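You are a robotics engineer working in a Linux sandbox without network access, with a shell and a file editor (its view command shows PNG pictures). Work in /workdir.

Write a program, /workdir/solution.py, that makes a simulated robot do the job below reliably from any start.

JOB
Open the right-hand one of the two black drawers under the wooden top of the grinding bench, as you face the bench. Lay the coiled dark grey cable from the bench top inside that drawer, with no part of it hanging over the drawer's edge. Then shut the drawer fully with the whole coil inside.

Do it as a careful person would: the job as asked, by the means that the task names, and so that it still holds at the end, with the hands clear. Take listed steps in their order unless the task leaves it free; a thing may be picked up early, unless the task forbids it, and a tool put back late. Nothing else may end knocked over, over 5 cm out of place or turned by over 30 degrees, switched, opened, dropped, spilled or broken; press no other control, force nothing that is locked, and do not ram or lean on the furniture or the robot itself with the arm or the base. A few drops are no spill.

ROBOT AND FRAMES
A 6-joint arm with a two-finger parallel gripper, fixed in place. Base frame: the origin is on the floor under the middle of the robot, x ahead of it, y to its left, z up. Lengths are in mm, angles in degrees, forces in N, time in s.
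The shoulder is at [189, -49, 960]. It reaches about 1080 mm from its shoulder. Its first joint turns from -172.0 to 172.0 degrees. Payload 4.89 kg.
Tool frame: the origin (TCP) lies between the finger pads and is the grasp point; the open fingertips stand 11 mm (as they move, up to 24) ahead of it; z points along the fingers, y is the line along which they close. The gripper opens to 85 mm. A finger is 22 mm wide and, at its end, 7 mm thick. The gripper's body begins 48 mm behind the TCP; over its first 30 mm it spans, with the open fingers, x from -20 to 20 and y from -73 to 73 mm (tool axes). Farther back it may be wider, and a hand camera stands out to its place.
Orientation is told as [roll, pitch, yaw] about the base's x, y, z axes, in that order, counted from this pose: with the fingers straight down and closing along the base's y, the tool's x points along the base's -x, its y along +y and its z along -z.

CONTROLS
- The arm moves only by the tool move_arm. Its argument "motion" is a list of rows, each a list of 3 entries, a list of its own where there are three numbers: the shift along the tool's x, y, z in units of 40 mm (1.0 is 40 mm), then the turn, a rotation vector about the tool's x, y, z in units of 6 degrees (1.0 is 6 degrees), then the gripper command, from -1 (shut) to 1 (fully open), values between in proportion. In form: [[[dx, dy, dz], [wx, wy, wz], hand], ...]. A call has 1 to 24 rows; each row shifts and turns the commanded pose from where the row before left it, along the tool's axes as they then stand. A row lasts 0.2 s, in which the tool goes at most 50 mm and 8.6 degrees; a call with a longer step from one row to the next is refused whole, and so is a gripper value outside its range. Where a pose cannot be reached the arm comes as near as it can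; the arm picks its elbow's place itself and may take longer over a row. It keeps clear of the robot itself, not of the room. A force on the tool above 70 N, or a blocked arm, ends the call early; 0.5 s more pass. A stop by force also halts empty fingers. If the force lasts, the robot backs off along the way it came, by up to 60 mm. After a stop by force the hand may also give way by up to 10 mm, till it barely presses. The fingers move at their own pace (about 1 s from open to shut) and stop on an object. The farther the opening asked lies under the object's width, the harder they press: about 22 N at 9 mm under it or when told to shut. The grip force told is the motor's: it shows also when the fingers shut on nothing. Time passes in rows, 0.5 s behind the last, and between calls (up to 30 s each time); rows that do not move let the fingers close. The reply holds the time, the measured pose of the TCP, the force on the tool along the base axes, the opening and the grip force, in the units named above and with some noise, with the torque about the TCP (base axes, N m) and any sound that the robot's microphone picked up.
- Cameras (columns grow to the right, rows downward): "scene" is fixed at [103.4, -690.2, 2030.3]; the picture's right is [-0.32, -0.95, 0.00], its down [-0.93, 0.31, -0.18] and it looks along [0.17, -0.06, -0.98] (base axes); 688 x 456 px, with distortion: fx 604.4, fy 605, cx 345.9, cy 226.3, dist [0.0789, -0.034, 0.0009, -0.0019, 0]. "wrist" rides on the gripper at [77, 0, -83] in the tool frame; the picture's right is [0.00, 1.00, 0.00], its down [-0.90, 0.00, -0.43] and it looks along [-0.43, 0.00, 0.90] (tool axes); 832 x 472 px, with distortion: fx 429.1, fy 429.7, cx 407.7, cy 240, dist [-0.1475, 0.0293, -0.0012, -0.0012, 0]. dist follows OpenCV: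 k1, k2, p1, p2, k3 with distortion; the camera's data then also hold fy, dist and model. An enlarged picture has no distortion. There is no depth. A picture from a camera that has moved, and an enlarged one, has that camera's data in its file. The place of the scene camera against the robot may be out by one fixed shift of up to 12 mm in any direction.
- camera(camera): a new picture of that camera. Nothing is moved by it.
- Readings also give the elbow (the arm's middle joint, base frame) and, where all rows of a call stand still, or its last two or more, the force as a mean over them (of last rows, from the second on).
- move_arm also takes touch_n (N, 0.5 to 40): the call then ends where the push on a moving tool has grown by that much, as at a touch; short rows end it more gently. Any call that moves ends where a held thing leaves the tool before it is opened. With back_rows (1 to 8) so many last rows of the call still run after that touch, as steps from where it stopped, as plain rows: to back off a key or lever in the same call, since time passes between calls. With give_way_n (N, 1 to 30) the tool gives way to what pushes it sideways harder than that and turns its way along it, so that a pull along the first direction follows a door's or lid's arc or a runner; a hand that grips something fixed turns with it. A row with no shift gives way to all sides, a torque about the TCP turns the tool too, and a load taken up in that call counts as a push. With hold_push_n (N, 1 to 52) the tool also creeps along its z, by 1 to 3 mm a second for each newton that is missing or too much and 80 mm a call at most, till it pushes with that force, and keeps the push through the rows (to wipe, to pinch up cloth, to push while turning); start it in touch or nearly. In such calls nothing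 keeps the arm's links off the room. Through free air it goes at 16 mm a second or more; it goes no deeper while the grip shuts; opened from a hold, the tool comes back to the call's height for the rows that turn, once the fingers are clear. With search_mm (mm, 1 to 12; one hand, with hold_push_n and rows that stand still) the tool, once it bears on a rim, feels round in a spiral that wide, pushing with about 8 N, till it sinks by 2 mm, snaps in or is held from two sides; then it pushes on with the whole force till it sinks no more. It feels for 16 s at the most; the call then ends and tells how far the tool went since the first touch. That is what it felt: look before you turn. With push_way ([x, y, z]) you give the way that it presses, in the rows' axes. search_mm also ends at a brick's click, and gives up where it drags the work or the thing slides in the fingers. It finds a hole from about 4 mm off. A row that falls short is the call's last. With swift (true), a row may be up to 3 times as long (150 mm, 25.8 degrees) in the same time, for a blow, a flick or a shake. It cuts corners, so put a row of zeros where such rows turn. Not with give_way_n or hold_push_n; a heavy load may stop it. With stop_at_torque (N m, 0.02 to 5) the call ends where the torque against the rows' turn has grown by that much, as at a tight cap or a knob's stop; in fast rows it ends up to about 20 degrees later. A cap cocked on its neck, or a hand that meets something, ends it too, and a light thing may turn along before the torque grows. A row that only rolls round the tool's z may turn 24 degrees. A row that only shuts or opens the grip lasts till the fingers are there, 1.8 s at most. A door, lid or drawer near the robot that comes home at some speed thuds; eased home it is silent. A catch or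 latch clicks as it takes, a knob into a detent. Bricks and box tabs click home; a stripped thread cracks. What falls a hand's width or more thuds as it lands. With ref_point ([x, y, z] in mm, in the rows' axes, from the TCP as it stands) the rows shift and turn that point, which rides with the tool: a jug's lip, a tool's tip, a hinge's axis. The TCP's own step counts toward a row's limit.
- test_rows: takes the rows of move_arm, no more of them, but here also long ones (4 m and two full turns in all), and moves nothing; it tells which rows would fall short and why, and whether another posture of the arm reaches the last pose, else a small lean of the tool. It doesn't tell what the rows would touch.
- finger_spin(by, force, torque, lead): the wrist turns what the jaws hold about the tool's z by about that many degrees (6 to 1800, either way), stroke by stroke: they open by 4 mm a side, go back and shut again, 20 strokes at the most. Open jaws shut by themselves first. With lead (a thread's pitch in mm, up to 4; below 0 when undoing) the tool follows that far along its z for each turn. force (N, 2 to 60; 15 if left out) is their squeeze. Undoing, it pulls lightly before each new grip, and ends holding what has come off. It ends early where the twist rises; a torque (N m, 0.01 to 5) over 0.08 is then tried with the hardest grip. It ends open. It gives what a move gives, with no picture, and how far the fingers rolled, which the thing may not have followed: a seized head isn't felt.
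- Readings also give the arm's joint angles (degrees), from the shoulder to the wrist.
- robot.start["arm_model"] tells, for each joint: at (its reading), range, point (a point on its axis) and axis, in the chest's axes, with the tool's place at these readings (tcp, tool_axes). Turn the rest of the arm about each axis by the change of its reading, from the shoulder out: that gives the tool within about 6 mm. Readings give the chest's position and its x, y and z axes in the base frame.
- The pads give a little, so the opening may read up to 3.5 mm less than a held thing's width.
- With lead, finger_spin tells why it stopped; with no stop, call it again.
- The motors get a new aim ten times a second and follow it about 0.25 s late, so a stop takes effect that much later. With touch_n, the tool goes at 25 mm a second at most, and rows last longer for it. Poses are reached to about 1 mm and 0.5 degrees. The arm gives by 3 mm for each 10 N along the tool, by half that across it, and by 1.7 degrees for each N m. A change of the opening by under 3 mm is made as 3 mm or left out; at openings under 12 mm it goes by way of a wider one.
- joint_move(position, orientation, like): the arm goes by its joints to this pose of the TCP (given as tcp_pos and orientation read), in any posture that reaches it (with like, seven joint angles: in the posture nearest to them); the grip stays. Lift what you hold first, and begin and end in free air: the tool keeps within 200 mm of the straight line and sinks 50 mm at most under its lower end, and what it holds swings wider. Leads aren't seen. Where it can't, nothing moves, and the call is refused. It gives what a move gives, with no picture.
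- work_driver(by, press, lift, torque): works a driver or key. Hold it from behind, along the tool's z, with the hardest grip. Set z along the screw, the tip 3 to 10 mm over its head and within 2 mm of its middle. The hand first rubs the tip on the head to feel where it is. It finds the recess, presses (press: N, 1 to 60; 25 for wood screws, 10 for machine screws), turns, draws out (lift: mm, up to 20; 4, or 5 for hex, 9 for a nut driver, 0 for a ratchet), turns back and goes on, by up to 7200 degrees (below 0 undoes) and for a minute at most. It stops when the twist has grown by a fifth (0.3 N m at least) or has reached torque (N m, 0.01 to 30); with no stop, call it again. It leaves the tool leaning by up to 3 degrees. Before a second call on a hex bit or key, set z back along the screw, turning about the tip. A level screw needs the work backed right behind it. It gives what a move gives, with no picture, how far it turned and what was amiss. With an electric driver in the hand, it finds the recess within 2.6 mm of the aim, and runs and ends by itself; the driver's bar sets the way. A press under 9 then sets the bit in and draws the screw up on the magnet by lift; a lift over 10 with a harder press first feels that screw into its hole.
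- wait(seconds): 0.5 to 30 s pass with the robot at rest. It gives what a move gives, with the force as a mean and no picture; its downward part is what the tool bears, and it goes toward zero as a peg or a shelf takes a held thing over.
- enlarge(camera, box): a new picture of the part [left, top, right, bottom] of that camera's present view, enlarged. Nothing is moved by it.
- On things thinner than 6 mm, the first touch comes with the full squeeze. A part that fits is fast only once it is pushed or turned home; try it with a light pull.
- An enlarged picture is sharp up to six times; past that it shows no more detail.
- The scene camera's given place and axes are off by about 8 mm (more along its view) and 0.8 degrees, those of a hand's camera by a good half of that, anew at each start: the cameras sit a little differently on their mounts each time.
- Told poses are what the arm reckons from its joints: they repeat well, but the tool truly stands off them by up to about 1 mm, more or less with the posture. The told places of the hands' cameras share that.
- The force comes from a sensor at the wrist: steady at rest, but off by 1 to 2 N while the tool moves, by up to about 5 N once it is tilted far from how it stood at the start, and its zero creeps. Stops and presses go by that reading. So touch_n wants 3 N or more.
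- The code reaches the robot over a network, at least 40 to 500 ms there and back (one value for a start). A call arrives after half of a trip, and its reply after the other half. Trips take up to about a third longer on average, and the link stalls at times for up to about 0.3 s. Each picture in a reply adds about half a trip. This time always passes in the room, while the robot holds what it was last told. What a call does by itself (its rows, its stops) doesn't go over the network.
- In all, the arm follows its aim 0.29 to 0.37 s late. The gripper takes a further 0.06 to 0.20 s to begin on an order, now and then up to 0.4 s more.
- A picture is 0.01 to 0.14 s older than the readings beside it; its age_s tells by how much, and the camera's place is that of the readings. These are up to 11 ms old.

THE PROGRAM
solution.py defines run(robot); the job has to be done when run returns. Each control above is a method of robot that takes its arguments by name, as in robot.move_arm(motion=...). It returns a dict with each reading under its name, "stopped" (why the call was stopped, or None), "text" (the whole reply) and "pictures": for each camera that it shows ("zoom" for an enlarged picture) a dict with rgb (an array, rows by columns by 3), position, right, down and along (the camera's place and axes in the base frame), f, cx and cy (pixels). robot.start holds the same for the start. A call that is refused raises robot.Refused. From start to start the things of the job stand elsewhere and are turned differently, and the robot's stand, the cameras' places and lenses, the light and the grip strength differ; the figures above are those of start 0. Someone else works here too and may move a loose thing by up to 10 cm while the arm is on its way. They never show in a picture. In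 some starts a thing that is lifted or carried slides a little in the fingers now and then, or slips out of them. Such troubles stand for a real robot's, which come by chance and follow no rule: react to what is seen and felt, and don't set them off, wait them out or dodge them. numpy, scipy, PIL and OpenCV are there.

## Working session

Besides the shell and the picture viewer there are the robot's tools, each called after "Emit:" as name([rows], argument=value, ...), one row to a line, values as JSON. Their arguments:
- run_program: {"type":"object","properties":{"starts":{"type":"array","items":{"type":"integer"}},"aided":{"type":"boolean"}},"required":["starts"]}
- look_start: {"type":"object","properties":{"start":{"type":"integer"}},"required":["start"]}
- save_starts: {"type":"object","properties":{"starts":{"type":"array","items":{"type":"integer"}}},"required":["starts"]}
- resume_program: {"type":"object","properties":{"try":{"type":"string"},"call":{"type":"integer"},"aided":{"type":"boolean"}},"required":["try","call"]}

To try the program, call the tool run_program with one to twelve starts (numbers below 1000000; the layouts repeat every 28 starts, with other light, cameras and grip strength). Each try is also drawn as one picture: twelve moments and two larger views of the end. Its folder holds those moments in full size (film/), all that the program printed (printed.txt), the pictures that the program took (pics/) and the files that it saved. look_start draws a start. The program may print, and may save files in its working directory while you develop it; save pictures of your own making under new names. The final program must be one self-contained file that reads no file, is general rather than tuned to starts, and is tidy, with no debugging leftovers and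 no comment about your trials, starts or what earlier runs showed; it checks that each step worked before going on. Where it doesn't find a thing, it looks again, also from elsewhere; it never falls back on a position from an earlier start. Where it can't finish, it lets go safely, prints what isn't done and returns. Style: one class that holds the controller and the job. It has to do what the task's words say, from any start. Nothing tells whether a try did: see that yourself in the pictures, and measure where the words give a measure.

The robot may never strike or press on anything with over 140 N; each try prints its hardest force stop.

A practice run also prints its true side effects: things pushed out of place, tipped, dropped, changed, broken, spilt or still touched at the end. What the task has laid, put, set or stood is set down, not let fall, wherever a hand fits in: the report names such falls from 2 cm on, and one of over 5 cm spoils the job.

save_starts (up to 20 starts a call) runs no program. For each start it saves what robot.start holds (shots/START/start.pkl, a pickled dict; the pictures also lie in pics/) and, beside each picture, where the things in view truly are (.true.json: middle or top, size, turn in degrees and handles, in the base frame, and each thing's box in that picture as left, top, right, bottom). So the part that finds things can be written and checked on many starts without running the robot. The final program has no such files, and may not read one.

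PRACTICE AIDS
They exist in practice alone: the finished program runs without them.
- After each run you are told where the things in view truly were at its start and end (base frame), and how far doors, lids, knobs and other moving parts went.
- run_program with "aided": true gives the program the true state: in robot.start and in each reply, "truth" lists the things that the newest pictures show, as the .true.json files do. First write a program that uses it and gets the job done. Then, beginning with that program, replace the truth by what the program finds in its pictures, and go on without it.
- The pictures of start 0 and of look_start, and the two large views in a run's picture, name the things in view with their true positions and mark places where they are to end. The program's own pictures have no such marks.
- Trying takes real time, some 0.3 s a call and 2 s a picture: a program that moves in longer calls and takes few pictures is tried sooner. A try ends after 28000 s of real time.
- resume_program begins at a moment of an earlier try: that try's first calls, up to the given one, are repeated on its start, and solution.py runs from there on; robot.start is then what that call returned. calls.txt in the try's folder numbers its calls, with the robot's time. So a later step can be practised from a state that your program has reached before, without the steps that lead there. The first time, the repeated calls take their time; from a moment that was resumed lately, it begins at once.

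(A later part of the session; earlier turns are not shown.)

```bash
cd /workdir; sed -n 1,520p main.py
```

```text
"""Open the bench's right-hand drawer, lay the coiled cable in it and shut it again.

Lengths are in mm and angles in degrees; a pose is a 4 x 4 matrix. Places are given in the
bench frame: its origin is on the floor under the middle of the top's front edge, x points to
the right as one faces the bench, y to the wall and z up.
"""
import itertools
from types import SimpleNamespace

import cv2
import numpy as np
from scipy import ndimage
from scipy.sparse.csgraph import dijkstra
from scipy.spatial.transform import Rotation

X, Y, Z = range(3)
UP = np.array([0.0, 0.0, 1.0])


class CableJob:
    """The arm's controller and the job. A step that fails raises RuntimeError."""

    # The arm and its stand. Joint vectors leave out the reading of the fixed third joint.
    UPPER_ARM, FOREARM, WRIST_SIDE, WRIST_LINK, HAND = 425.0, 392.0, 134.0, 100.0, 242.0
    JOINT_LOW = np.array([-167, -90, 10, -62, 12, -172])
    JOINT_HIGH = np.array([167, 108, 161, 270, 165, 172])
    FINGERS_DOWN = np.diag([-1.0, 1.0, -1.0, 1.0])
    STAND = np.array([[[-115, -225, 0], [195, 145, 800]],
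                      [[-105, -200, 0], [-55, -150, 2000]]], float)
    WIDE_OPEN, MARGIN = 85.0, 18.0

    # The build of the bench; boxes are given by their lowest and highest corners.
    HALF_WIDTH, DEPTH, TOP, TOP_UNDERSIDE = 750.0, 650.0, 900.0, 860.0
    FURNITURE = np.array([[[-750, 0, 860], [750, 650, 900]],
                          [[-690, 45, 0], [690, 650, 860]],
                          [[-2000, 650, 0], [2000, 900, 2500]],
                          [[1300, -2000, 0], [1500, 900, 2500]]], float)
    UNMAPPED = np.array([[[-750, 60, 900], [750, 650, 1200]]], float)
    HANDLE = np.array([329.0, 6.0, 798.0])

    # The build of a drawer, from the middle of its handle's bar: front, sides and floor.
    DRAWER = np.array([[[-328, 39, -60], [328, 62, 60]],
                       [[-328, 39, -60], [-309, 500, 55]],
                       [[309, 39, -60], [328, 500, 55]],
                       [[-328, 39, -60], [328, 500, -51]]], float)
    BOW = np.array([[[-72, -6, -7], [72, 39, 7]]], float)
    RIM = np.array([50.5, 48.0])
    DRAWER_GRIP, DRAWER_BITE, DRAWER_HOVER = (7.0, 28.0), 6.0, 48.0
    BAR_GAP, LOOSE_GAP, RIM_GAP = 36.0, 30.0, 50.0
    STAGES = (60.0, 100.0, 135.0, 165.0)
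    OPEN_TRAVELS, LEAST_TRAVEL, CATCH = (290.0, 270.0, 255.0, 240.0), 230.0, 24.0

    # The coil: a ring with a round wall.
    RING, WALL = 56.0, 11.0
    WALL_GRIP, WALL_GAP, RELEASE_GAP = (13.0, 32.0), 52.0, 42.0
    HOVER, CARRY_HEIGHT = 70.0, 1000.0

    VOXEL = 10.0

    def __init__(self, robot):
        self.robot = robot
        self.reading = robot.start
        model = robot.start["arm_model"]
        self.shoulder = np.add(robot.start["chest position"], model["point"][0])
        self.aim = self.measured_pose()     # the commanded pose, in the base frame
        self.gap = self.WIDE_OPEN           # the commanded opening
        self.bench = np.eye(4)              # the bench frame in the base frame
        self.handle = self.HANDLE.copy()    # the middle of the bar with the drawer shut
        self.travel = 0.0                   # how far the drawer stands open
        self.travel_known = True            # False from a grip on the handle to the next look
        self.top_views = []                 # hand camera views of the bench top
        self.room_on_top = None             # distances to the things that stand there
        self.holding = None                 # "coil" or "drawer"
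        self.release_gap = self.BAR_GAP     # the opening at which the hand leaves the drawer
        self.refused_postures = []          # joint angles past which the arm would not go
        self.random = np.random.default_rng(0)
        self.camera_mount = (np.linalg.inv(self.aim)
                             @ self.camera_pose(robot.start["pictures"]["wrist"]))

    # ------------------------------------------------------------------ geometry

    @staticmethod
    def shift(x=0.0, y=0.0, z=0.0):
        offset = np.stack(np.broadcast_arrays(x, y, z), -1)
        pose = np.broadcast_to(np.eye(4), offset.shape[:-1] + (4, 4)).copy()
        pose[..., :3, 3] = offset
        return pose

    @staticmethod
    def turn(axis, degrees):
        angle, i, j = np.radians(degrees), (axis + 1) % 3, (axis + 2) % 3
        pose = np.broadcast_to(np.eye(4), np.shape(angle) + (4, 4)).copy()
        pose[..., i, i] = pose[..., j, j] = np.cos(angle)
        pose[..., j, i], pose[..., i, j] = np.sin(angle), -np.sin(angle)
        return pose

    @staticmethod
    def place(pose, points):
        """Points (..., n, 3) of a frame, given in the frame in which it has this pose."""
        return points @ np.swapaxes(pose[..., :3, :3], -1, -2) + pose[..., None, :3, 3]

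    @staticmethod
    def combinations(*values):
        """Every combination of the values, as one array for each argument."""
        return np.array(list(itertools.product(*values)), float).T

    @staticmethod
    def ring(radius, count):
        angles = np.arange(count) * 2 * np.pi / count
        return radius * np.stack([np.cos(angles), np.sin(angles), 0 * angles], -1)

    @staticmethod
    def line(start, end, count):
        """Poses on the straight way from start to end, both included."""
        parts = np.linspace(0, 1, count)[:, None]
        twist = Rotation.from_matrix(start[:3, :3].T @ end[:3, :3]).as_rotvec()
        poses = np.tile(start, (count, 1, 1))
        poses[:, :3, :3] = start[:3, :3] @ Rotation.from_rotvec(parts * twist).as_matrix()
        poses[:, :3, 3] += parts * (end[:3, 3] - start[:3, 3])
        return poses

    @staticmethod
    def steps(poses):
        """The shifts and rotation vectors from each pose to the next, in its own axes."""
        moves = np.linalg.inv(poses[:-1]) @ poses[1:]
        return moves[:, :3, 3], Rotation.from_matrix(moves[:, :3, :3]).as_rotvec(degrees=True)

    # ------------------------------------------------------------------ the arm

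    def measured_pose(self):
        pose = self.shift(*self.reading["tcp_pos"])
        pose[:3, :3] = Rotation.from_euler("xyz", self.reading["orientation"],
                                           degrees=True).as_matrix()
        return pose @ self.FINGERS_DOWN

    def joints(self):
        return np.delete(np.array(self.reading["joint angles"], float), 2)

    def on_bench(self, pose):
        return np.linalg.inv(self.bench) @ pose

    def links(self, joints):
        """Base frame poses of the upper arm, the forearm, the wrist and the tool."""
        pan, lift, elbow, pitch, side, roll = np.moveaxis(joints, -1, 0)
        upper = self.shift(*self.shoulder) @ self.turn(Z, pan) @ self.turn(Y, lift)
        fore = upper @ self.shift(z=self.UPPER_ARM) @ self.turn(Y, elbow)
        wrist = fore @ self.shift(0, self.WRIST_SIDE, self.FOREARM) @ self.turn(Y, -pitch)
        tool = (wrist @ self.shift(self.WRIST_LINK) @ self.turn(X, 90 - side)
                @ self.FINGERS_DOWN @ self.turn(Z, roll) @ self.shift(z=self.HAND))
        return upper, fore, wrist, tool

    def solve(self, poses):
        """Joint angles for tool poses, elbow up and facing them; NaN where there are none."""
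        poses = self.bench @ poses
        x, y, z = np.moveaxis(poses[..., :3, 3] - self.HAND * poses[..., :3, 2] - self.shoulder,
                              -1, 0)
        with np.errstate(invalid="ignore"):
            ahead = np.sqrt(x * x + y * y - self.WRIST_SIDE ** 2)
            pan = np.degrees(np.arctan2(y, x) - np.arctan2(self.WRIST_SIDE, ahead))
            hand = self.turn(Z, -pan) @ poses @ self.FINGERS_DOWN
            side = np.degrees(np.arccos(-hand[..., 1, 2]))
            roll = -np.degrees(np.arctan2(hand[..., 1, 0], hand[..., 1, 1]))
            slope = np.arctan2(hand[..., 0, 2], hand[..., 2, 2])
            out, up = ahead - self.WRIST_LINK * np.cos(slope), z + self.WRIST_LINK * np.sin(slope)
            elbow = np.arccos((out * out + up * up - self.UPPER_ARM ** 2 - self.FOREARM ** 2)
                              / (2 * self.UPPER_ARM * self.FOREARM))
            lift = np.arctan2(out, up) - np.arctan2(self.FOREARM * np.sin(elbow),
                                                    self.UPPER_ARM + self.FOREARM * np.cos(elbow))
            joints = np.stack([pan, *np.degrees([lift, elbow, lift + elbow - slope]), side, roll],
                              -1)
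            usable = ((joints > self.JOINT_LOW) & (joints < self.JOINT_HIGH)).all(-1) & (ahead > 90)
        return np.where(usable[..., None], joints, np.nan)

    @staticmethod
    def finger_reach(gap):
        """How far the fingertips stand ahead of the TCP at this opening."""
        return np.sqrt(57.5 ** 2 - (gap / 2 - 5.5) ** 2) - 33.0

    def body(self, joints, gap):
        """The arm as groups of spheres, each as (centres in the base frame, radii)."""
        half, tip = gap / 2, self.finger_reach(gap)
        crank = np.array([57 + gap / 14, -64 - gap / 3.7])
        knuckle = np.array([half + 25, tip - 51])
        pad = [(half + 4, tip - back, 4.5) for back in (4, 13, 23, 33)]
        finger = [(half + 11, tip - 41, 9), (*knuckle, 8), (*(knuckle + crank) / 2, 10),
                  (*crank, 10), (half / 2 + 10, -52, 12)]
        pads, fingers = ([(x, side * y, z, r) for y, z, r in part
                          for x in (-7, 7) for side in (-1, 1)] for part in (pad, finger))
        groups = {
            "upper": (0, [(0, 0, 0, 78), (0, 70, 0, 64), (0, 145, 0, 68), (0, 145, 425, 66),
                          (0, 70, 425, 60)] + [(0, 138, z, 52) for z in range(70, 400, 70)]),
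            "fore": (1, [(0, 7, 0, 62), (0, -10, 392, 48)]
                     + [(0, 7, z, 45) for z in range(70, 370, 55)]),
            "wrist": (2, [(0, -65, 0, 44), (-15, 0, 0, 48), (50, 0, 0, 44)]),
            "flange": (3, [(0, 0, z, 46) for z in (-262, -225, -185)]),
            "hand": (3, fingers + [(0, 0, -148, 42), (0, 0, -105, 44), (0, -22, -76, 24),
                                   (0, 22, -76, 24), (80, 0, -93, 25), (52, 0, -110, 16),
                                   (-34, 0, -102, 22)]),
            "pads": (3, pads)}
        links = self.links(joints)
        return {name: (self.place(links[link], np.array(spheres)[:, :3]), np.array(spheres)[:, 3])
                for name, (link, spheres) in groups.items()}

    # ------------------------------------------------------------------ clearance

    @staticmethod
    def box_distance(points, boxes):
        """The signed distance from each point to the nearest box."""
        nearest = np.inf
        for low, high in boxes:
            x, y, z = np.moveaxis(np.maximum(low - points, points - high), -1, 0)
            outside = np.sqrt(sum(np.maximum(side, 0) ** 2 for side in (x, y, z)))
            nearest = np.minimum(nearest, outside + np.minimum(np.maximum(np.maximum(x, y), z), 0))
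        return nearest

    def thing_distance(self, points):
        """The distance from each point to the things on the bench top."""
        if self.room_on_top is None:
            return self.box_distance(points, self.UNMAPPED)
        cells = (points - [-self.HALF_WIDTH, 0, self.TOP]) / self.VOXEL - 0.5
        inside = np.clip(cells, 0, np.array(self.room_on_top.shape) - 1)
        room = ndimage.map_coordinates(self.room_on_top, np.moveaxis(inside, -1, 0), order=1)
        return np.hypot(room, np.linalg.norm(cells - inside, axis=-1) * self.VOXEL)

    def room_distance(self, points, travel, touching=False):
        """The distance from each point to the bench, the drawer and the things on the top.

        With touching, what is meant to be touched (top, drawer floor, handle) is left out."""
        in_drawer = points - self.handle + np.multiply.outer(travel, [0, 1, 0])[..., None, :]
        lifted = np.maximum(points, [-np.inf, -np.inf, self.TOP + 50])
        over_top = (points[..., Y:Z] > 0) & (points[..., Z:] > self.TOP - 20)
        furniture = np.where(over_top, lifted, points) if touching else points
        drawer = self.DRAWER[:3] if touching else np.vstack([self.DRAWER, self.BOW])
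        return np.minimum.reduce([self.box_distance(furniture, self.FURNITURE),
                                  self.box_distance(in_drawer, drawer),
                                  self.thing_distance(points)])

    def clearance(self, joints, gap, travel=None, touching=False):
        """How far the arm stays from the room, itself and its limits; -inf where out of reach."""
        reached = np.isfinite(joints).all(-1)
        travel = np.broadcast_to(self.travel if travel is None else travel, reached.shape)
        result = np.full(reached.shape, -np.inf)
        joints = joints[reached]
        body, to_bench = self.body(joints, gap), np.linalg.inv(self.bench)
        distances = [4 + 4 * np.minimum(joints - self.JOINT_LOW, self.JOINT_HIGH - joints)]
        for name, (centres, radii) in body.items():
            spare = {"pads": 0, "hand": 5}.get(name, 12)
            distances.append(self.room_distance(self.place(to_bench, centres), travel[reached],
                                                touching and name == "pads") - radii - spare)
            stand = self.STAND[1:] if name == "upper" else self.STAND
            distances.append(self.box_distance(centres, stand) - radii - 4)
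        for first, second, spare in (("wrist", "upper", 5), ("flange", "upper", 10),
                                     ("hand", "upper", 20), ("hand", "fore", 30)):
            (ours, our_radii), (theirs, their_radii) = body[first], body[second]
            apart = np.linalg.norm(ours[:, :, None] - theirs[:, None], axis=-1)
            distances.append((apart - their_radii).min(-1) - our_radii - spare)
        distances += [np.maximum(2 * np.linalg.norm(joints - posture, axis=-1, keepdims=True) - 16, 0)
                      for posture in self.refused_postures]
        result[reached] = np.concatenate(distances, -1).min(-1)
        return result

    def path_clearance(self, poses, gap, travel=None, touching=False):
        """The least clearance along paths of tool poses (..., n, 4, 4)."""
        joints = self.solve(poses)
        unbroken = (np.abs(np.diff(joints, axis=-2)) < 40).all((-1, -2))
        joints = np.where(unbroken[..., None, None], joints, np.nan)
        return self.clearance(joints, gap, travel, touching).min(-1)

    # ------------------------------------------------------------------ motion

    def follow(self, poses, **options):
        """Take the tool through these base frame poses, one to a row. False if it stopped."""
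        for first in range(0, len(poses), 24):
            part = np.concatenate([self.aim[None], poses[first:first + 24]])
            hand = float(2 * self.gap / self.WIDE_OPEN - 1)
            rows = [[(shift / 40).tolist(), (twist / 6).tolist(), hand]
                    for shift, twist in zip(*self.steps(part))]
            self.reading = self.robot.move_arm(motion=rows, **options)
            self.aim = part[-1]
            fell_short = "out of reach" in self.reading["text"]
            if fell_short:
                self.refused_postures.append(self.joints())
            if fell_short or self.reading["stopped"]:
                way = np.concatenate([self.line(a, b, 30) for a, b in zip(part, part[1:])])
                off = np.linalg.norm((way - self.measured_pose())[:, :3] * [80, 80, 80, 1],
                                     axis=(1, 2))
                self.aim = way[off.argmin()] if off.min() < 6 else self.measured_pose()
                return False
        return True

    def move(self, pose, step=30.0, **options):
        """Move straight to a pose, step mm to a row. False if the move stopped early."""
        end = self.bench @ pose
        shift, twist = map(np.linalg.norm, self.steps(np.array([self.aim, end])))
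        count = int(max(shift / step, twist / 7)) + 2
        return self.follow(self.line(self.aim, end, count)[1:], **options)

    def move_by(self, offset, **options):
        return self.move(self.shift(*offset) @ self.on_bench(self.aim), **options)

    def set_gap(self, gap):
        """Work the fingers with the arm at rest; gives the opening that they end at."""
        self.gap = gap
        self.follow(self.aim[None])
        return self.reading["opening"]

    def ways_clear(self, starts, stops, ends):
        """Which joint space lines keep their distance; less will do near the route's ends."""
        gap = max(self.gap, self.reading["opening"])
        counts = (np.abs(stops - starts).max(-1) / 3).astype(int) + 2
        joints = np.concatenate([np.linspace(*line) for line in zip(starts, stops, counts)])
        needed = (self.clearance(ends, gap) - 1.5
                  + 0.4 * np.linalg.norm(joints[:, None] - ends, axis=-1)).min(-1)
        clear = self.clearance(joints, gap) >= np.minimum(needed, self.MARGIN)
        return np.logical_and.reduceat(clear, np.cumsum(counts) - counts)

    def route(self, goal):
        """Joint waypoints that lead clear of everything to the goal, or None."""
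        ends = np.array([self.joints(), goal])
        if self.ways_clear(ends[:1], ends[1:], ends)[0]:
            return ends[1:]
        for count in (150, 500):
            parts = np.clip(self.random.uniform(-0.3, 1.3, (count, 1)), 0, 1)
            scatter = (self.random.normal(size=(count, 6)) * [15, 18, 22, 22, 14, 14]
                       * self.random.uniform(0.15, 1.8, (count, 1)))
            nodes = ends[0] + (goal - ends[0]) * parts + scatter
            nodes = np.vstack([ends, nodes[self.ways_clear(nodes, nodes, ends)]])
            lengths = np.linalg.norm(nodes[:, None] - nodes, axis=-1) + 10
            starts, stops = np.divmod(np.arange(2 * len(nodes)), len(nodes))
            for trial in range(200):
                blocked = ~self.ways_clear(nodes[starts], nodes[stops], ends)
                if trial and not blocked.any():
                    return nodes[stops]
                lengths[starts[blocked], stops[blocked]] = np.inf
                lengths[stops[blocked], starts[blocked]] = np.inf
                onward, way = dijkstra(lengths, indices=1, return_predecessors=True)[1], [0]
                while way[-1] != 1 and way[-1] >= 0:
                    way.append(onward[way[-1]])
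                if way[-1] < 0:
                    break
                starts, stops = np.array(way[:-1]), np.array(way[1:])
        return None

    def go_to(self, pose):
        """Travel through free air to a pose. False if no clear way leads there."""
        if np.abs((self.aim - self.measured_pose())[:3] * [150, 150, 150, 1]).max() > 3:
            self.aim = self.measured_pose()
        goal = self.solve(pose)
        waypoints = self.route(goal) if np.isfinite(goal).all() else None
        if waypoints is None:
            return False
        for start, end in zip([self.joints(), *waypoints], waypoints):
            fine = self.links(np.linspace(start, end, 101))[-1]
            shift, twist = (np.linalg.norm(s, axis=1).max() * 100 for s in self.steps(fine))
            count = int(max(shift / 40, twist / 7.2, np.abs(end - start).max() / 8)) + 2
            if not self.follow(self.links(np.linspace(start, end, count))[-1][1:]):
                raise RuntimeError("the arm was held up on its way")
        return True

    def stand_up(self, toward):
        """Raise the arm by its joints into the working posture, facing a base frame point."""
        facing = np.degrees(np.arctan2(*(toward - self.shoulder)[1::-1])) - 17
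        for pan, lift in itertools.product((facing, self.joints()[0], 0), (-10, 5, -25)):
            pan = np.clip(pan, -100, 120)
            joints = np.array([pan, lift, 70 - lift, 70, 90, 0])
            pose = self.links(joints)[-1]
            angles = Rotation.from_matrix((pose @ self.FINGERS_DOWN)[:3, :3])
            try:
                self.reading = self.robot.joint_move(
                    position=pose[:3, 3].tolist(), like=np.insert(joints, 2, 0).tolist(),
                    orientation=angles.as_euler("xyz", degrees=True).tolist())
            except self.robot.Refused:
                continue
            self.aim = self.measured_pose()
            if np.abs(self.joints() - joints).max() < 5:
                return
        raise RuntimeError("the arm found no way into its working posture")

    # ------------------------------------------------------------------ pictures

    def camera_pose(self, picture):
        left, _, right = np.linalg.svd(
            np.column_stack([picture["right"], picture["down"], picture["along"]]))
        pose = self.shift(*picture["position"])
        pose[:3, :3] = left @ right
        return pose

    def project(self, view, points):
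        """Pixel places of base frame points; far outside the picture for those not in view."""
        local = ((points - view.pose[:3, 3]) @ view.pose[:3, :3]).astype(np.float32)
        depth = np.maximum(local[..., Z], 1e-3)
        x, y = (np.clip(local[..., axis] / depth, -2, 2) for axis in (X, Y))
        r2 = x * x + y * y
        k1, k2, p1, p2, k3 = view.dist
        gain = 1 + r2 * (k1 + r2 * (k2 + r2 * k3))
        u = view.cx + view.f * (x * gain + 2 * p1 * x * y + p2 * (r2 + 2 * x * x))
        v = view.cy + view.fy * (y * gain + 2 * p2 * x * y + p1 * (r2 + 2 * y * y))
        return np.where((depth > 20) & (r2 < 2.2), u, np.float32(-9999)), v

    def sample(self, view, image, points, frame=None):
        """A view's image at points (..., n, 3) of the bench frame; NaN where not seen."""
        points = self.place(self.bench if frame is None else frame, points)
        u, v = (a.reshape(-1, points.shape[-2]) for a in self.project(view, points))
        return cv2.remap(image, u, v, cv2.INTER_LINEAR,
                         borderValue=np.nan).reshape(points.shape[:-1])

    def develop(self, picture, margin):
        """Work a picture up into a view, with the robot itself blanked out to NaN."""
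        view = SimpleNamespace(
            pose=self.camera_pose(picture), tool=self.aim, cx=float(picture["cx"]),
            cy=float(picture["cy"]), f=float(picture["f"]), fy=float(picture.get("fy", picture["f"])),
            dist=[float(k) for k in picture.get("dist", [0] * 5)])
        rgb = cv2.GaussianBlur(np.asarray(picture["rgb"], np.float32), (0, 0), 1.0)
        robot = np.zeros(rgb.shape[:2], np.uint8)
        for centres, radii in self.body(self.joints(), self.reading["opening"]).values():
            depths = (centres - view.pose[:3, 3]) @ view.pose[:3, 2]
            for u, v, depth, radius in zip(*self.project(view, centres), depths, radii):
                if u > -9000 and depth > 2 * radius + 20:
                    cv2.circle(robot, (int(u), int(v)), int(view.f * (radius + margin) / depth),
                               1, -1)
        blank = np.where(robot, np.nan, 0).astype(np.float32)

        red, green, blue = np.moveaxis(np.log(rgb + 6), -1, 0)
        warmth = red - blue
        hue = red - green - 0.42 * warmth
        brown = (np.abs(hue) < 0.16) & (warmth > 0.15) & (warmth < 1.1) & (robot == 0)
        glow = np.where(brown, rgb @ [1, 0.3, -1], 0)
        wood = glow >= np.percentile(glow, 90)
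        warmth_off, hue_off, light_off = (a - np.median(a[wood]) for a in (warmth, hue, green))
        foreign = ((np.where(warmth_off < 0, warmth_off / 0.2, warmth_off / 0.45) ** 2
                    + (hue_off / 0.09) ** 2 + (np.minimum(light_off, 0) / 1.3) ** 2 > 1)
                   & (rgb[..., 0] < 240))
        view.light = np.log(rgb.max(-1) + 6) + blank
        view.tone = green + 1.5 * np.clip(warmth, 0, 0.7) + blank
        view.foreign = cv2.medianBlur(foreign.astype(np.uint8), 5) + blank
        view.green = green - (red + blue) / 2 + blank
        return view

    def look(self, camera="wrist"):
        picture = self.robot.camera(camera=camera)["pictures"][camera]
        return self.develop(picture, 3 if camera == "wrist" else 35)

    def look_at(self, target, distance, tilt, lean=0.0, slack=24.0):
        """The hand camera's view of a target: tilted from straight down, leaning sideways."""
        nearer, tilts, leans, roll = self.combinations(
            (0, 0.15, 0.3, -0.2), np.linspace(-slack, slack, 7), np.arange(-40, 41, 10),
            (0, -25, 25, -55, 55))
        poses = (self.shift(*target) @ self.turn(X, tilt + tilts) @ self.turn(Y, lean + leans)
                 @ self.FINGERS_DOWN @ self.turn(Z, roll) @ self.shift(z=distance * (nearer - 1))
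                 @ np.linalg.inv(self.camera_mount))
        room = self.clearance(self.solve(poses), self.WIDE_OPEN)
        off = np.linalg.norm([nearer / 0.15, 2 * tilts / slack, leans / 10, roll / 20], axis=0)
        cost = np.where(room > 20, off - np.minimum(room, 40) / 15, np.inf)
        return self.look_from(poses[[i for i in np.argsort(cost)[:5] if np.isfinite(cost[i])]])

    def look_from(self, poses):
        """The hand camera's view from the first of these tool poses that can be got to."""
        if self.gap < self.WIDE_OPEN and self.clearance(self.joints()[None], self.WIDE_OPEN) > 10:
            self.set_gap(self.WIDE_OPEN)
        for pose in poses:
            if self.go_to(pose):
                if self.gap < self.WIDE_OPEN:
                    self.set_gap(self.WIDE_OPEN)
                return self.look()
        raise RuntimeError("the hand camera cannot be brought to a place to look from")

    # ------------------------------------------------------------------ finding the bench

    def outline(self):
        """Points on the bench's edges, each with the way to its brighter side; top first."""
        def edge(start, end, count, bright):
            return np.hstack([np.linspace(start, end, count), np.tile(bright, (count, 1))])

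        edges = [edge((-740, 0, 860), (740, 0, 860), 50, (0, 0.8, 0.6))]
        edges += [edge((750 * s, 20, 900), (750 * s, 380, 900), 12, (-s, 0, 0)) for s in (-1, 1)]
        edges += [edge((-630, 55, 235), (630, 55, 235), 30, (0, 1.5, 0)),
                  edge((-630, 45, 730), (630, 45, 730), 16, (0, -0.8, -0.6))]
        edges += [edge((670 * leg + 20 * s, 65, 300), (670 * leg + 20 * s, 65, 700), 4, (s, 0, 0))
                  for leg in (-1, 1) for s in (-1, 1)]
        return np.hsplit(np.vstack(edges), 2)

    def bench_frames(self, guesses):
        """Bench frames for rows of (heading, offset along the edge, distance of the edge)."""
        return self.turn(Z, guesses[..., 0]) @ self.shift(guesses[..., 1], guesses[..., 2])

    def bench_match(self, views, guesses, width):
        """How well each guess lays the bench's outline on the edges that the views show."""
        frames, (points, bright) = self.bench_frames(guesses), self.outline()
        if width < 6:
            points, bright = points[points[:, Z] > 850], bright[points[:, Z] > 850]
        surface = self.combinations(np.linspace(-680, 680, 9), (50, 200, 500), (self.TOP,)).T
        match = 0
        for view in views:
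            contrast = (self.sample(view, view.tone, points + width * bright, frames)
                        - self.sample(view, view.tone, points - width * bright, frames))
            eye = (np.linalg.inv(frames) @ view.pose)[:, None, :3, 3]
            rise = (self.TOP_UNDERSIDE - points[:, Z]) / (eye[..., Z] - points[:, Z])
            hidden = (points[:, Z] < 850) & (points[:, Y] + (eye[..., Y] - points[:, Y]) * rise
                                             > -width)
            soft = 0.5 if width > 6 else 2.5
            match = match + np.nansum(np.tanh(contrast / soft) * ~hidden, -1)
            if width > 6:
                match -= np.nansum(self.sample(view, view.foreign, surface, frames), -1)
        return match

    def refine_bench(self, views, guesses, widths):
        """Climb from each guess to a better one; gives the best and its match."""
        moves = self.combinations((-0.06, -0.03, 0, 0.03, 0.06), (-3, -1, 0, 1, 3),
                                  (-0.8, -0.4, 0, 0.4, 0.8)).T
        for width in widths:
            near = guesses[:, None] + moves * width
            match = self.bench_match(views, near.reshape(-1, 3), width).reshape(len(near), -1)
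            guesses = near[np.arange(len(near)), match.argmax(1)]
        self.bench_guess = guesses[match.max(1).argmax()]
        self.bench = self.bench_frames(self.bench_guess)
        return match.max()

    def search_bench(self, views):
        """Find the bench anywhere round the robot; gives how well it matches."""
        spots = self.combinations(np.arange(-900, 901, 90), np.arange(200, 1050, 35)).T
```

```bash
cd /workdir; sed -n 520,1040p main.py
```

```text
        spots = self.combinations(np.arange(-900, 901, 90), np.arange(200, 1050, 35)).T
        starts = []
        for heading in np.arange(0, 360, 4):
            guesses = np.column_stack([np.full(len(spots), heading), spots])
            match = self.bench_match(views, guesses, 32)
            starts += [(match[best], *guesses[best]) for best in np.argsort(-match)[:5]]
        guesses = np.array(sorted(starts, reverse=True))[:30, 1:]
        return self.refine_bench(views, guesses, (30, 20, 14, 10))

    def find_handle(self, view):
        """The middle of the right-hand handle's bright bar on its black drawer, or None."""
        xs = self.handle[X] + np.arange(-220, 221, 2.0)
        ys = self.handle[Y] + np.arange(-70, 40, 0.5)
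        places = np.stack(np.broadcast_arrays(xs, ys[:, None], self.handle[Z]), -1)
        across = np.cross(places - self.on_bench(view.pose)[:3, 3], [1, 0, 0])
        across /= np.linalg.norm(across, axis=-1, keepdims=True)
        *bar, over, under = (self.sample(view, view.light, places + across * off)
                             for off in (-4, -2, 0, 2, 4, 12, -12))
        match = np.nan_to_num(np.clip(np.mean(bar, 0) - np.maximum(over, under), 0, 1))
        off = np.abs(np.arange(-130, 131, 2))
        bars = ndimage.correlate1d(match, (off < 45) / 45 - (off > 90) / 40, mode="constant")
        y, x = np.unravel_index(bars.argmax(), bars.shape)
        if bars[y, x] < 0.15 or abs(xs[x] - self.handle[X]) > 90:
            return None
        shows = np.minimum(match[y], 0.3) ** 2 * (np.abs(xs - xs[x]) < 85)
        return np.array([np.average(xs, weights=shows), ys[y], self.handle[Z]])

    def drawer_travel(self, view):
        """How far a view from above shows the drawer drawn out, or None.

        The rim of its front is darker than the floor before it and lighter than its inside."""
        travels = np.arange(60, 420, 2.0)
        xs = self.handle[X] + np.r_[-300:-90:12, 100:310:12]
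        eye, (low, high) = self.on_bench(view.pose)[:3, 3], self.DRAWER[0]
        match = 0
        for face in (low[Y], high[Y]):
            ys = self.handle[Y] + face - travels
            zs = self.handle[Z] + np.where((eye[Y] < ys) & (face == low[Y]), low[Z], high[Z])
            edge = np.stack(np.broadcast_arrays(xs, ys[:, None], zs[:, None]), -1)
            contrast = (self.sample(view, view.light, edge - [0, 6, 0])
                        - self.sample(view, view.light, edge + [0, 6, 0]))
            match = match + np.nansum(np.tanh(2 * contrast), 1)
        return travels[match.argmax()] if match.max() > 20 else None

    # ------------------------------------------------------------------ finding the coil

    def ring_search(self, view, image, low, high, height, contrast):
        """The best ring centre in a level rectangle, and how much of a ring shows there."""
        step, rim = 3.0, 30
        xs, ys = (np.arange(a - rim * step, b + rim * step, step) for a, b in zip(low, high))
        plan = self.sample(view, image, np.stack(np.broadcast_arrays(xs, ys[:, None], height), -1))
        plan = cv2.GaussianBlur(plan, (3, 3), 1.0)

        def moved(offset):
            x, y = np.rint(offset[:2] / step).astype(int) + rim
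            return plan[y:y + len(ys) - 2 * rim, x:x + len(xs) - 2 * rim]

        match = np.mean([np.nan_to_num(contrast(*(moved(way * r) for r in (28, self.RING, 84))))
                         for way in self.ring(1.0, 32)], 0)
        match = cv2.blur(match, (3, 3))
        y, x = np.unravel_index(match.argmax(), match.shape)
        return np.array([xs[x + rim], ys[y + rim], height]), match[y, x]

    def coil_on_top(self, view):
        """The centre of the dark ring on the wood, or None."""
        centre, match = self.ring_search(
            view, view.light, (-self.HALF_WIDTH, -20), (self.HALF_WIDTH, self.DEPTH),
            self.TOP + self.WALL,
            lambda inner, wall, outer: np.clip((np.fmin(inner, outer) - wall) / 0.6, -1, 1))
        if match < 0.4:
            return None
        ways, radii = self.ring(1.0, 72), np.arange(25.0, 90.0)
        for _ in range(3):
            light = self.sample(view, view.light, centre + ways[:, None] * radii[:, None])
            rise = np.nan_to_num(light[:, 4:] - light[:, :-4])
            inner, outer = rise[:, :30].argmin(1), 30 + rise[:, 30:].argmax(1)
            sharp = (rise[:, :30].min(1) < -0.2) & (rise[:, 30:].max(1) > 0.2)
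            middle = (radii[inner + 2] + radii[outer + 2]) / 2 - self.RING
            weight = sharp / (1 + (middle / 6) ** 2)
            if sharp.sum() > 20:
                centre[:2] += np.linalg.lstsq(ways[:, :2] * weight[:, None], middle * weight,
                                              rcond=None)[0]
        return centre

    def coil_in_drawer(self, view):
        """The centre of the grey ring lying on the drawer's black floor, or None."""
        inside = self.handle[:2] - [0, self.travel]
        low = inside + [self.DRAWER[1, 1, X] + 60, self.DRAWER[0, 1, Y] + 55]
        high = np.array([inside[X] + self.DRAWER[2, 0, X] - 60, 110])
        centre, match = self.ring_search(
            view, view.light + 4 * view.green, low, high, self.drawer_floor() + self.WALL,
            lambda inner, wall, outer: np.clip((wall - np.fmax(inner, outer)) / 0.2, -0.5, 1))
        return centre if match > 0.3 else None

    def drawer_floor(self):
        return self.handle[Z] + self.DRAWER[3, 1, Z]

    def map_things(self, coil):
        """Carve the space over the top: what any view shows in front of bare wood is free."""
        xs, ys, zs = (np.arange(low, high, self.VOXEL) + self.VOXEL / 2 for low, high in (
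            (-self.HALF_WIDTH, self.HALF_WIDTH), (0, self.DEPTH), (self.TOP, self.TOP + 300)))
        cells = np.stack(np.meshgrid(xs, ys, zs, indexing="ij"), -1)
        seen = np.array([self.sample(view, view.foreign, cells) for view in self.top_views])
        taken = (seen > 0.1).any(0) & ~(seen < 0.1).any(0)
        taken[..., 0] |= seen[-1, ..., 0] > 0.9
        taken[np.linalg.norm(cells - coil, axis=-1) < self.RING + 36] = False
        footing = ndimage.binary_opening(taken[..., 0], np.ones((2, 2)))
        footing[0, -1] = True
        overhang = ndimage.distance_transform_edt(~footing)[..., None] * self.VOXEL
        taken &= overhang < np.minimum(10 + 0.6 * (zs - self.TOP), 110)
        parts, _ = ndimage.label(ndimage.binary_dilation(taken), np.ones((3, 3, 3)))
        taken &= np.isin(parts, parts[..., 0][footing])
        taken[..., 0] = footing
        self.room_on_top = (ndimage.distance_transform_edt(~taken) - 0.7) * self.VOXEL

    # ------------------------------------------------------------------ step 1: the survey

    def survey(self):
        """Find the bench and the handle of its right-hand drawer."""
        pictures = self.robot.start["pictures"]
        views = [self.develop(pictures["scene"], 35), self.develop(pictures["wrist"], 5)]
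        self.search_bench(views)
        if not np.abs(self.solve(self.on_bench(self.aim)) - self.joints()).max() < 5:
            self.stand_up(self.place(self.bench, self.HANDLE[None])[0])
        for lean in (0, -15, 15, 0):
            wide = self.look_at([250, 90, 880], 600, 30, lean - 5)
            views.append(wide)
            self.search_bench(views)
            close = self.look_at(self.HANDLE + [0, 0, 30], 300, 58, lean, slack=7)
            self.refine_bench([wide, close], self.bench_guess[None], (20, 12, 8, 4, 3, 2))
            handle = self.find_handle(close)
            if handle is not None:
                self.bench = self.bench @ self.shift(*(handle - self.handle))
                level = self.look_at([230, 250, 1170], 560, 84, slack=12)
                self.top_views, self.shut_view = [wide, level], close
                self.feel_front()
                return
            views.append(close)
        raise RuntimeError("the right-hand drawer's handle was not found")

    def feel_front(self):
        """Reach past the bar till the fingertips touch the drawer's front, for its true depth."""
        grip = self.drawer_legs(self.stages(self.OPEN_TRAVELS))[0][0]
        self.face_drawer(grip)
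        missed = self.move(self.drawer_pose(grip, 0, -40 / np.cos(np.radians(grip[1]))),
                           step=4, touch_n=5)
        pads, radii = self.body(self.joints(), self.reading["opening"])["pads"]
        tips = (self.place(np.linalg.inv(self.bench), pads)[:, Y] + radii).max()
        error = tips - self.handle[Y] - self.DRAWER[0, 0, Y]
        if missed or error < -25:
            raise RuntimeError("the drawer's front is not where it was seen")
        self.bench = self.bench @ self.shift(y=error)
        self.move(self.drawer_pose(grip, 0, self.DRAWER_HOVER), step=15)
        self.holding = None

    # ------------------------------------------------------------------ steps 2 and 4: the drawer

    def drawer_pose(self, grip, travel, back=0.0):
        """The tool's pose for a grip on the drawer, drawn back along itself.

        A grip is (tilt, lean, side, x): on the handle if x is 0, else there on the front's rim."""
        tilt, lean, side, x = grip
        y, z = np.multiply.outer(self.RIM, x != 0)
        return (self.shift(*self.handle) @ self.shift(x, y - travel, z)
                @ self.turn(X, tilt) @ self.turn(Y, lean) @ self.turn(Z, 90 - 90 * side)
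                @ self.FINGERS_DOWN @ self.shift(z=-self.DRAWER_BITE - back))

    def drawer_room(self, grips, travels):
        """For each grip, the clearances on coming to the first travel, on each stretch to the
        next and on leaving the last."""
        gap = self.RIM_GAP if grips[3].any() else self.BAR_GAP
        stretches = np.stack([travels[:-1], travels[1:]], 1)
        sliding = self.path_clearance(self.drawer_pose(grips[..., None, None], stretches),
                                      gap - 14, stretches, touching=True)
        coming, leaving = (self.path_clearance(
            self.drawer_pose(grips[..., None], travel, np.linspace(0, self.DRAWER_HOVER, 4)),
            gap, travel, touching=True) for travel in travels[[0, -1]])
        return np.column_stack([coming, sliding, leaving])

    def plan_by_handle(self, goal):
        """Two legs (grip, travel) that between them move the drawer to the goal, or None.

        Under the top only a nearly level hand fits; near the robot only a steep one does."""
        grips = self.combinations((78, 70, 62, 52, 44, 37, 31), np.arange(-30, 31, 10), (-1, 1), [0])
        travels = np.linspace(self.travel, goal, 15)
        room = self.drawer_room(grips, travels)
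        before = np.minimum.accumulate(room, 1)[:, 1:-2]
        after = np.minimum.accumulate(room[:, ::-1], 1)[:, -3:0:-1]
        before, after = (np.where(part > 3, np.abs(grips[1, :, None]) / 10 - np.minimum(part, 11),
                                  np.inf) for part in (before, after))
        rolls = self.solve(self.drawer_pose(grips, self.travel))[:, 5:]
        change = np.linalg.norm(grips[:2, :, None] - grips[:2, None], axis=0)
        change = np.where(np.equal.outer(grips[2], grips[2]), change / 25 + (change > 0), np.inf)
        cost = ((before + np.nan_to_num(np.abs(rolls)) / 200)[:, None] + after + change[..., None]
                + np.abs(travels[1:-1] - 110) / 100 + 5 * (travels[1:-1] < self.CATCH))
        first, second, step = np.unravel_index(np.argsort(cost, axis=None)[:300], cost.shape)
        swings = np.linspace(grips[:, first], grips[:, second], 8, axis=-1)
        middle = travels[step + 1, None]
        room = self.path_clearance(self.drawer_pose(swings, middle), self.LOOSE_GAP, middle, True)
        cost = np.where(room > 3, cost[first, second, step] - np.minimum(room, 8), np.inf)
        best = cost.argmin()
        if np.isinf(cost[best]):
            return None
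        return [(grips[:, first[best]], middle[best, 0]), (grips[:, second[best]], goal)]

    def plan_by_rim(self, goal):
        """One leg that moves the drawer to the goal by the rim of its front, or None."""
        grips = self.combinations([0], (0, -15, 15), (-1, 1), (-250, -180, -110, 110, 180, 250))
        room = self.drawer_room(grips, np.linspace(self.travel, goal, 8)).min(1)
        best = (np.minimum(room, 6) - np.abs(grips[1]) / 30 - np.abs(grips[3]) / 500).argmax()
        return [(grips[:, best], goal)] if room[best] > 3 else None

    def drawer_legs(self, goals):
        """The plan for the first of these travels that the arm can manage."""
        for goal in goals:
            legs = self.plan_by_handle(goal) or self.plan_by_rim(goal)
            if legs:
                return legs
        raise RuntimeError("the arm cannot move the drawer from where it stands")

    def holds(self, widths):
        return widths[0] < self.reading["opening"] < widths[1]

    def yield_to_drawer(self):
        """Take the drawer's place from where it has pulled the hand, so that nothing strains."""
        pulled = (self.on_bench(self.measured_pose()) - self.on_bench(self.aim))[:3, 3]
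        self.handle += pulled * [1, 0, 1]

    def grip_drawer(self):
        self.set_gap(0)
        if not self.holds(self.DRAWER_GRIP):
            raise RuntimeError("the fingers shut without a hold on the drawer")
        self.yield_to_drawer()

    def face_drawer(self, grip):
        self.gap = self.release_gap = self.RIM_GAP if grip[3] else self.BAR_GAP
        if not self.go_to(self.drawer_pose(grip, self.travel, self.DRAWER_HOVER)):
            raise RuntimeError("no clear way leads to the drawer")
        self.holding = "drawer"

    def take_drawer(self, grip):
        self.face_drawer(grip)
        if not self.move(self.drawer_pose(grip, self.travel), step=5, touch_n=8):
            raise RuntimeError("the hand met something on its way to the drawer")
        self.grip_drawer()

    def change_grip(self, old, new):
        """Swing the loosened hand round the bar and grip it anew."""
        self.set_gap(self.LOOSE_GAP)
        swing = self.drawer_pose(np.linspace(old, new, 15)[1:].T, self.travel)
        if not self.follow(self.bench @ swing, touch_n=12):
            raise RuntimeError("the hand was held up at the handle")
        self.grip_drawer()

    def slide_drawer(self, grip, goal):
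        """Move the held drawer along its runners, gently where its catch acts."""
        stops = np.linspace(self.travel, goal, int(abs(goal - self.travel) / 90) + 2)[1:]
        if (self.travel < self.CATCH) != (goal < self.CATCH):
            stops = sorted([*stops, self.CATCH], reverse=bool(goal < self.travel))
        for stop in stops:
            if stop <= 0:
                self.move(self.drawer_pose(grip, -18), step=2, touch_n=22)
                self.travel = 0.0
                return
            gentle = min(self.travel, stop) < self.CATCH - 1
            free = self.move(self.drawer_pose(grip, stop), step=2 if gentle else 10,
                             touch_n=40 if gentle else 25)
            self.travel = self.drawer_pose(grip, 0)[Y, 3] - self.on_bench(self.aim)[Y, 3]
            if not self.holds(self.DRAWER_GRIP):
                raise RuntimeError("the drawer slipped out of the fingers")
            if not free:
                raise RuntimeError("the drawer does not run freely")
            self.yield_to_drawer()

    def leave_drawer(self):
        self.set_gap(self.release_gap)
        self.move(self.on_bench(self.aim) @ self.shift(z=-self.DRAWER_HOVER), step=15)
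        self.holding = None

    def stages(self, ends):
        """The first end, then the travels on the way at which the hand can change, then the rest."""
        left = abs(self.travel - ends[0])
        between = [travel for travel in self.STAGES if abs(travel - ends[0]) < left - 20]
        return [ends[0], *sorted(between, reverse=ends[0] > 0), *ends[1:]]

    def work_drawer(self, ends):
        """Move the drawer to one of these travels, in stages if need be, and let go of it."""
        self.travel_known, goal = False, None
        while goal not in ends:
            legs = self.drawer_legs(self.stages(ends))
            held = legs[0][0]
            self.take_drawer(held)
            for grip, goal in legs:
                if (grip != held).any():
                    self.change_grip(held, grip)
                self.slide_drawer(grip, goal)
            self.leave_drawer()

    def look_into_drawer(self):
        """Look down on the open drawer, and take its travel from what shows."""
        view = self.look_at([self.handle[X], self.handle[Y] + 15 - self.travel / 2, 800], 440, 13,
                            slack=9)
        travel = self.drawer_travel(view)
        if travel is None or abs(travel - self.travel) > 10:
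            self.travel = self.shut_gap() if travel is None else travel
        self.travel_known = True
        return view

    def shut_gap(self):
        """How far the drawer stands from shut, as seen from where it was first measured."""
        view = self.look_from([self.on_bench(self.shut_view.tool)])
        shut, now = self.find_handle(self.shut_view), self.find_handle(view)
        if shut is None or now is None:
            raise RuntimeError("the handle cannot be seen")
        return max(shut[Y] - now[Y], 0.0)

    def open_drawer(self):
        if not self.travel_known:
            self.look_into_drawer()
        if self.travel < self.LEAST_TRAVEL:
            self.work_drawer(self.OPEN_TRAVELS)
            self.look_into_drawer()
        if self.travel < self.LEAST_TRAVEL:
            raise RuntimeError("the drawer is not open far enough")

    def shut_drawer(self):
        if not self.travel_known:
            self.look_into_drawer()
        self.work_drawer([0.0])
        self.travel, self.travel_known = self.shut_gap(), True
        if self.travel > 3:
            raise RuntimeError(f"the drawer still stands {self.travel:.0f} mm open")

    # ------------------------------------------------------------------ step 3: the coil

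    def wall_pose(self, grip, centre):
        """The tool's pose for a grip (bearing, side, tilt) on the wall of a coil lying flat."""
        bearing, side, tilt = grip
        sin, cos = np.sin(np.radians(np.abs(tilt))), np.cos(np.radians(tilt))
        bite = (self.WALL - 1.0 - 11.0 * sin) / cos
        return (self.shift(*centre) @ self.turn(Z, bearing) @ self.shift(y=self.RING)
                @ self.turn(Z, 90 - 90 * side) @ self.FINGERS_DOWN @ self.turn(Y, tilt)
                @ self.shift(z=bite - self.finger_reach(2 * self.WALL)))

    def raised(self, poses, heights):
        """Poses raised by these heights, and drawn back by half of the tool's tilt."""
        way = UP - poses[..., :3, 2]
        offsets = way[..., None, :] * (np.reshape(heights, (-1, 1)) / way[..., None, Z:])
        return self.shift(*np.moveaxis(offsets, -1, 0)) @ poses[..., None, :, :]

    def coil_clearance(self, poses, grip, touching):
        """The least clearance of the held coil, level or sagging, along paths of poses."""
        rim = self.ring(self.RING, 20) - [0, self.RING, 0]
        rims = np.vstack([rim, self.place(self.turn(X, 14), rim)]) + [0, self.RING, 0]
        held = np.linalg.inv(self.wall_pose((0, *grip[1:]), (0, 0, 0)))
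        points = self.place(poses @ held, rims)
        return (self.room_distance(points, self.travel, touching) - self.WALL - 3).min((-1, -2))

    def plan_setting_down(self, grip, lifted, centre):
        """The way from the lifted pose to over the drawer and the pose on its floor, or None."""
        front = self.handle[Y] + self.DRAWER[0, 1, Y] - self.travel
        bearing, x, y = self.combinations(np.arange(0, 360, 15), (-180, -90, 0, 90, 180),
                                          (-10, 0, 10))
        spots = (self.handle[X] + x, front / 2 + y, self.drawer_floor() + self.WALL)
        downs = self.wall_pose((bearing, *grip[1:]), spots)
        rises = np.linspace(0, self.CARRY_HEIGHT - downs[0, Z, 3], 9)
        shafts = self.shift(z=rises) @ downs[:, None]
        room = np.minimum(self.path_clearance(shafts, self.RELEASE_GAP, touching=True),
                          self.coil_clearance(shafts, grip, True))
        rolls = self.solve(shafts[:, -1])[:, 5] - self.solve(lifted)[5]
        cost = (np.abs(rolls) / 25 + np.abs(spots[X] - centre[X]) / 60 + np.abs(x) / 200
                - np.minimum(room, 32))
        cost[~(room > 8)] = np.inf
        for best in np.argsort(cost)[:12]:
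            if np.isfinite(cost[best]):
                way = self.line(lifted, shafts[best, -1], 24)
                if min(self.path_clearance(way, 2 * self.WALL),
                       self.coil_clearance(way, grip, False)) > 8:
                    return shafts[best, -1], downs[best]
        return None

    def plan_pick(self, centre, last=None):
        """A grip on the coil's wall from which it can be taken into the drawer."""
        grips = self.combinations(np.arange(0, 360, 12), (-1, 1), (0, 8, 16, 24, 32, 40, 48, 56))
        shafts = self.raised(self.wall_pose(grips, centre), np.linspace(0, self.HOVER, 5))
        room = self.path_clearance(shafts, self.WALL_GAP, touching=True)
        joints = self.solve(shafts[:, -1])
        cost = (grips[2] / 2 - np.minimum(room, 25) + np.abs(joints[:, 5]) / 40
                + np.maximum(25 - joints[:, 2], 0) / 2)
        if last is not None:
            cost -= 8 * (grips.T == last).all(1)
        cost[~(room > 2)] = np.inf
        for best in np.argsort(cost)[:15]:
            if np.isfinite(cost[best]):
                grip, shaft = grips[:, best], shafts[best]
                drop = self.plan_setting_down(grip, shaft[-1], centre)
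                if drop is not None:
                    return SimpleNamespace(grip=grip, centre=centre, low=shaft[0], high=shaft[-1],
                                           over_drawer=drop[0], in_drawer=drop[1])
        raise RuntimeError("no grip on the coil is in reach and clear of other things")

    def find_coil(self):
        """The coil's centre on the bench top, looked for from several places, or None."""
        stand = self.place(np.linalg.inv(self.bench), self.shoulder[None])[0]
        self.top_views = self.top_views[:2]
        for x, lean in ((200, 27), (260, -27), (230, 0), (-200, 0), (480, 0)):
            lean += np.degrees(np.arctan2(stand[X] - x, 1600))
            self.top_views.append(self.look_at([x, 340, self.TOP], 580, 32, lean))
            centre = self.coil_on_top(self.top_views[-1])
            if centre is not None and len(self.top_views) > 3:
                return centre
        return None

    def hover_over_coil(self, centre):
        """Bring the open fingers over the coil's wall, following it if it has been moved."""
        plan = None
        for _ in range(5):
            self.map_things(centre)
            plan = self.plan_pick(centre, plan and plan.grip)
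            self.gap = self.WALL_GAP
            if not self.go_to(plan.high):
                raise RuntimeError("no clear way leads to the coil")
            view = self.look()
            centre = self.coil_on_top(view)
            if centre is None:
                raise RuntimeError("the coil is no longer where it was seen")
            if np.linalg.norm(centre - plan.centre) < 16:
                plan.low = self.wall_pose(plan.grip, centre)
                plan.centre = centre
                return plan
            self.top_views.append(view)
        raise RuntimeError("the coil does not stay in its place")

    def grip_coil(self, plan):
        """Feel for the top on both sides of the wall, grip the wall and check the hold."""
        lead = self.finger_reach(2 * self.WALL) - self.finger_reach(self.WALL_GAP)
        near, deep = self.raised(plan.low, [32, -lead - 7])
        self.move(near, step=20)
        self.move(deep, step=3.5, touch_n=5)
        touched = self.on_bench(self.measured_pose())[Z, 3] - plan.low[Z, 3]
        if touched < 3:
            self.move(self.raised(plan.low, [max(touched + lead + 1.5, -3)])[0])
            self.set_gap(0)
            centre = self.coil_on_top(self.look()) if self.holds(self.WALL_GRIP) else None
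            if centre is not None and np.linalg.norm(centre - plan.centre) < 15:
                self.holding = "coil"
                return
            self.set_gap(self.WALL_GAP)
        self.move(plan.high, step=15)
        raise RuntimeError("the fingers did not close round the coil's wall")

    def carry_coil(self, plan):
        """Lift the coil, take it over the drawer and lower it till it lies on the floor."""
        above = self.shift(z=125) @ plan.in_drawer
        for pose, step in ((plan.high, 18), (plan.over_drawer, 36), (above, 30)):
            if not (self.move(pose, step) and self.holds(self.WALL_GRIP)):
                raise RuntimeError("the coil slipped out of the fingers")
        self.set_coil_down(plan.in_drawer[Z, 3])
        if self.on_bench(self.aim)[Z, 3] > plan.in_drawer[Z, 3] + 25:
            raise RuntimeError("the coil did not get down to the drawer's floor")

    def set_coil_down(self, height):
        """Lower the coil by touch to about this height of the TCP, let go and rise."""
        drop = self.on_bench(self.aim)[Z, 3] - height + 6
        self.move_by(-drop * UP, step=5, touch_n=10)
        self.set_gap(self.RELEASE_GAP)
        self.holding = None

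    def stow_coil(self):
        centre = self.find_coil()
        if centre is None:
            raise RuntimeError("the coil was not found")
        plan = self.hover_over_coil(centre)
        self.grip_coil(plan)
        self.carry_coil(plan)
        self.move(plan.over_drawer, step=25)
        if self.coil_in_drawer(self.look_into_drawer()) is None:
            raise RuntimeError("the coil does not show in the drawer")

    # ------------------------------------------------------------------ the job

    def let_go(self):
        """Let go of whatever is held, without letting it fall, and draw the hand back."""
        if self.holding == "drawer":
            self.leave_drawer()
        elif self.holding == "coil":
            if self.holds(self.WALL_GRIP):
                self.set_coil_down(self.drawer_floor() + 2 * self.WALL)
            self.set_gap(self.RELEASE_GAP)
            self.holding = None
            self.move_by(max(self.CARRY_HEIGHT - self.on_bench(self.aim)[Z, 3], 0) * UP, step=20)

    def attempt(self, step, name, tries):
        """Do a step, starting it afresh when it fails; False once the tries are used up."""
        for _ in range(tries):
            try:
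                step()
                return True
            except (RuntimeError, self.robot.Refused) as trouble:
                print(f"Trouble while trying to {name}: {trouble}.")
                self.let_go()
        return False

    def run(self):
        steps = [(self.survey, "find the drawer", 3), (self.open_drawer, "open the drawer", 5),
                 (self.stow_coil, "lay the coil in it", 7), (self.shut_drawer, "shut it", 5)]
        while steps and self.attempt(*steps[0]):
            steps.pop(0)
        if steps:
            print("Not done: " + ", ".join(name for _, name, _ in steps) + ".")
        else:
            print("The coil lies in the right-hand drawer, and the drawer is shut.")


def run(robot):
    CableJob(robot).run()
```

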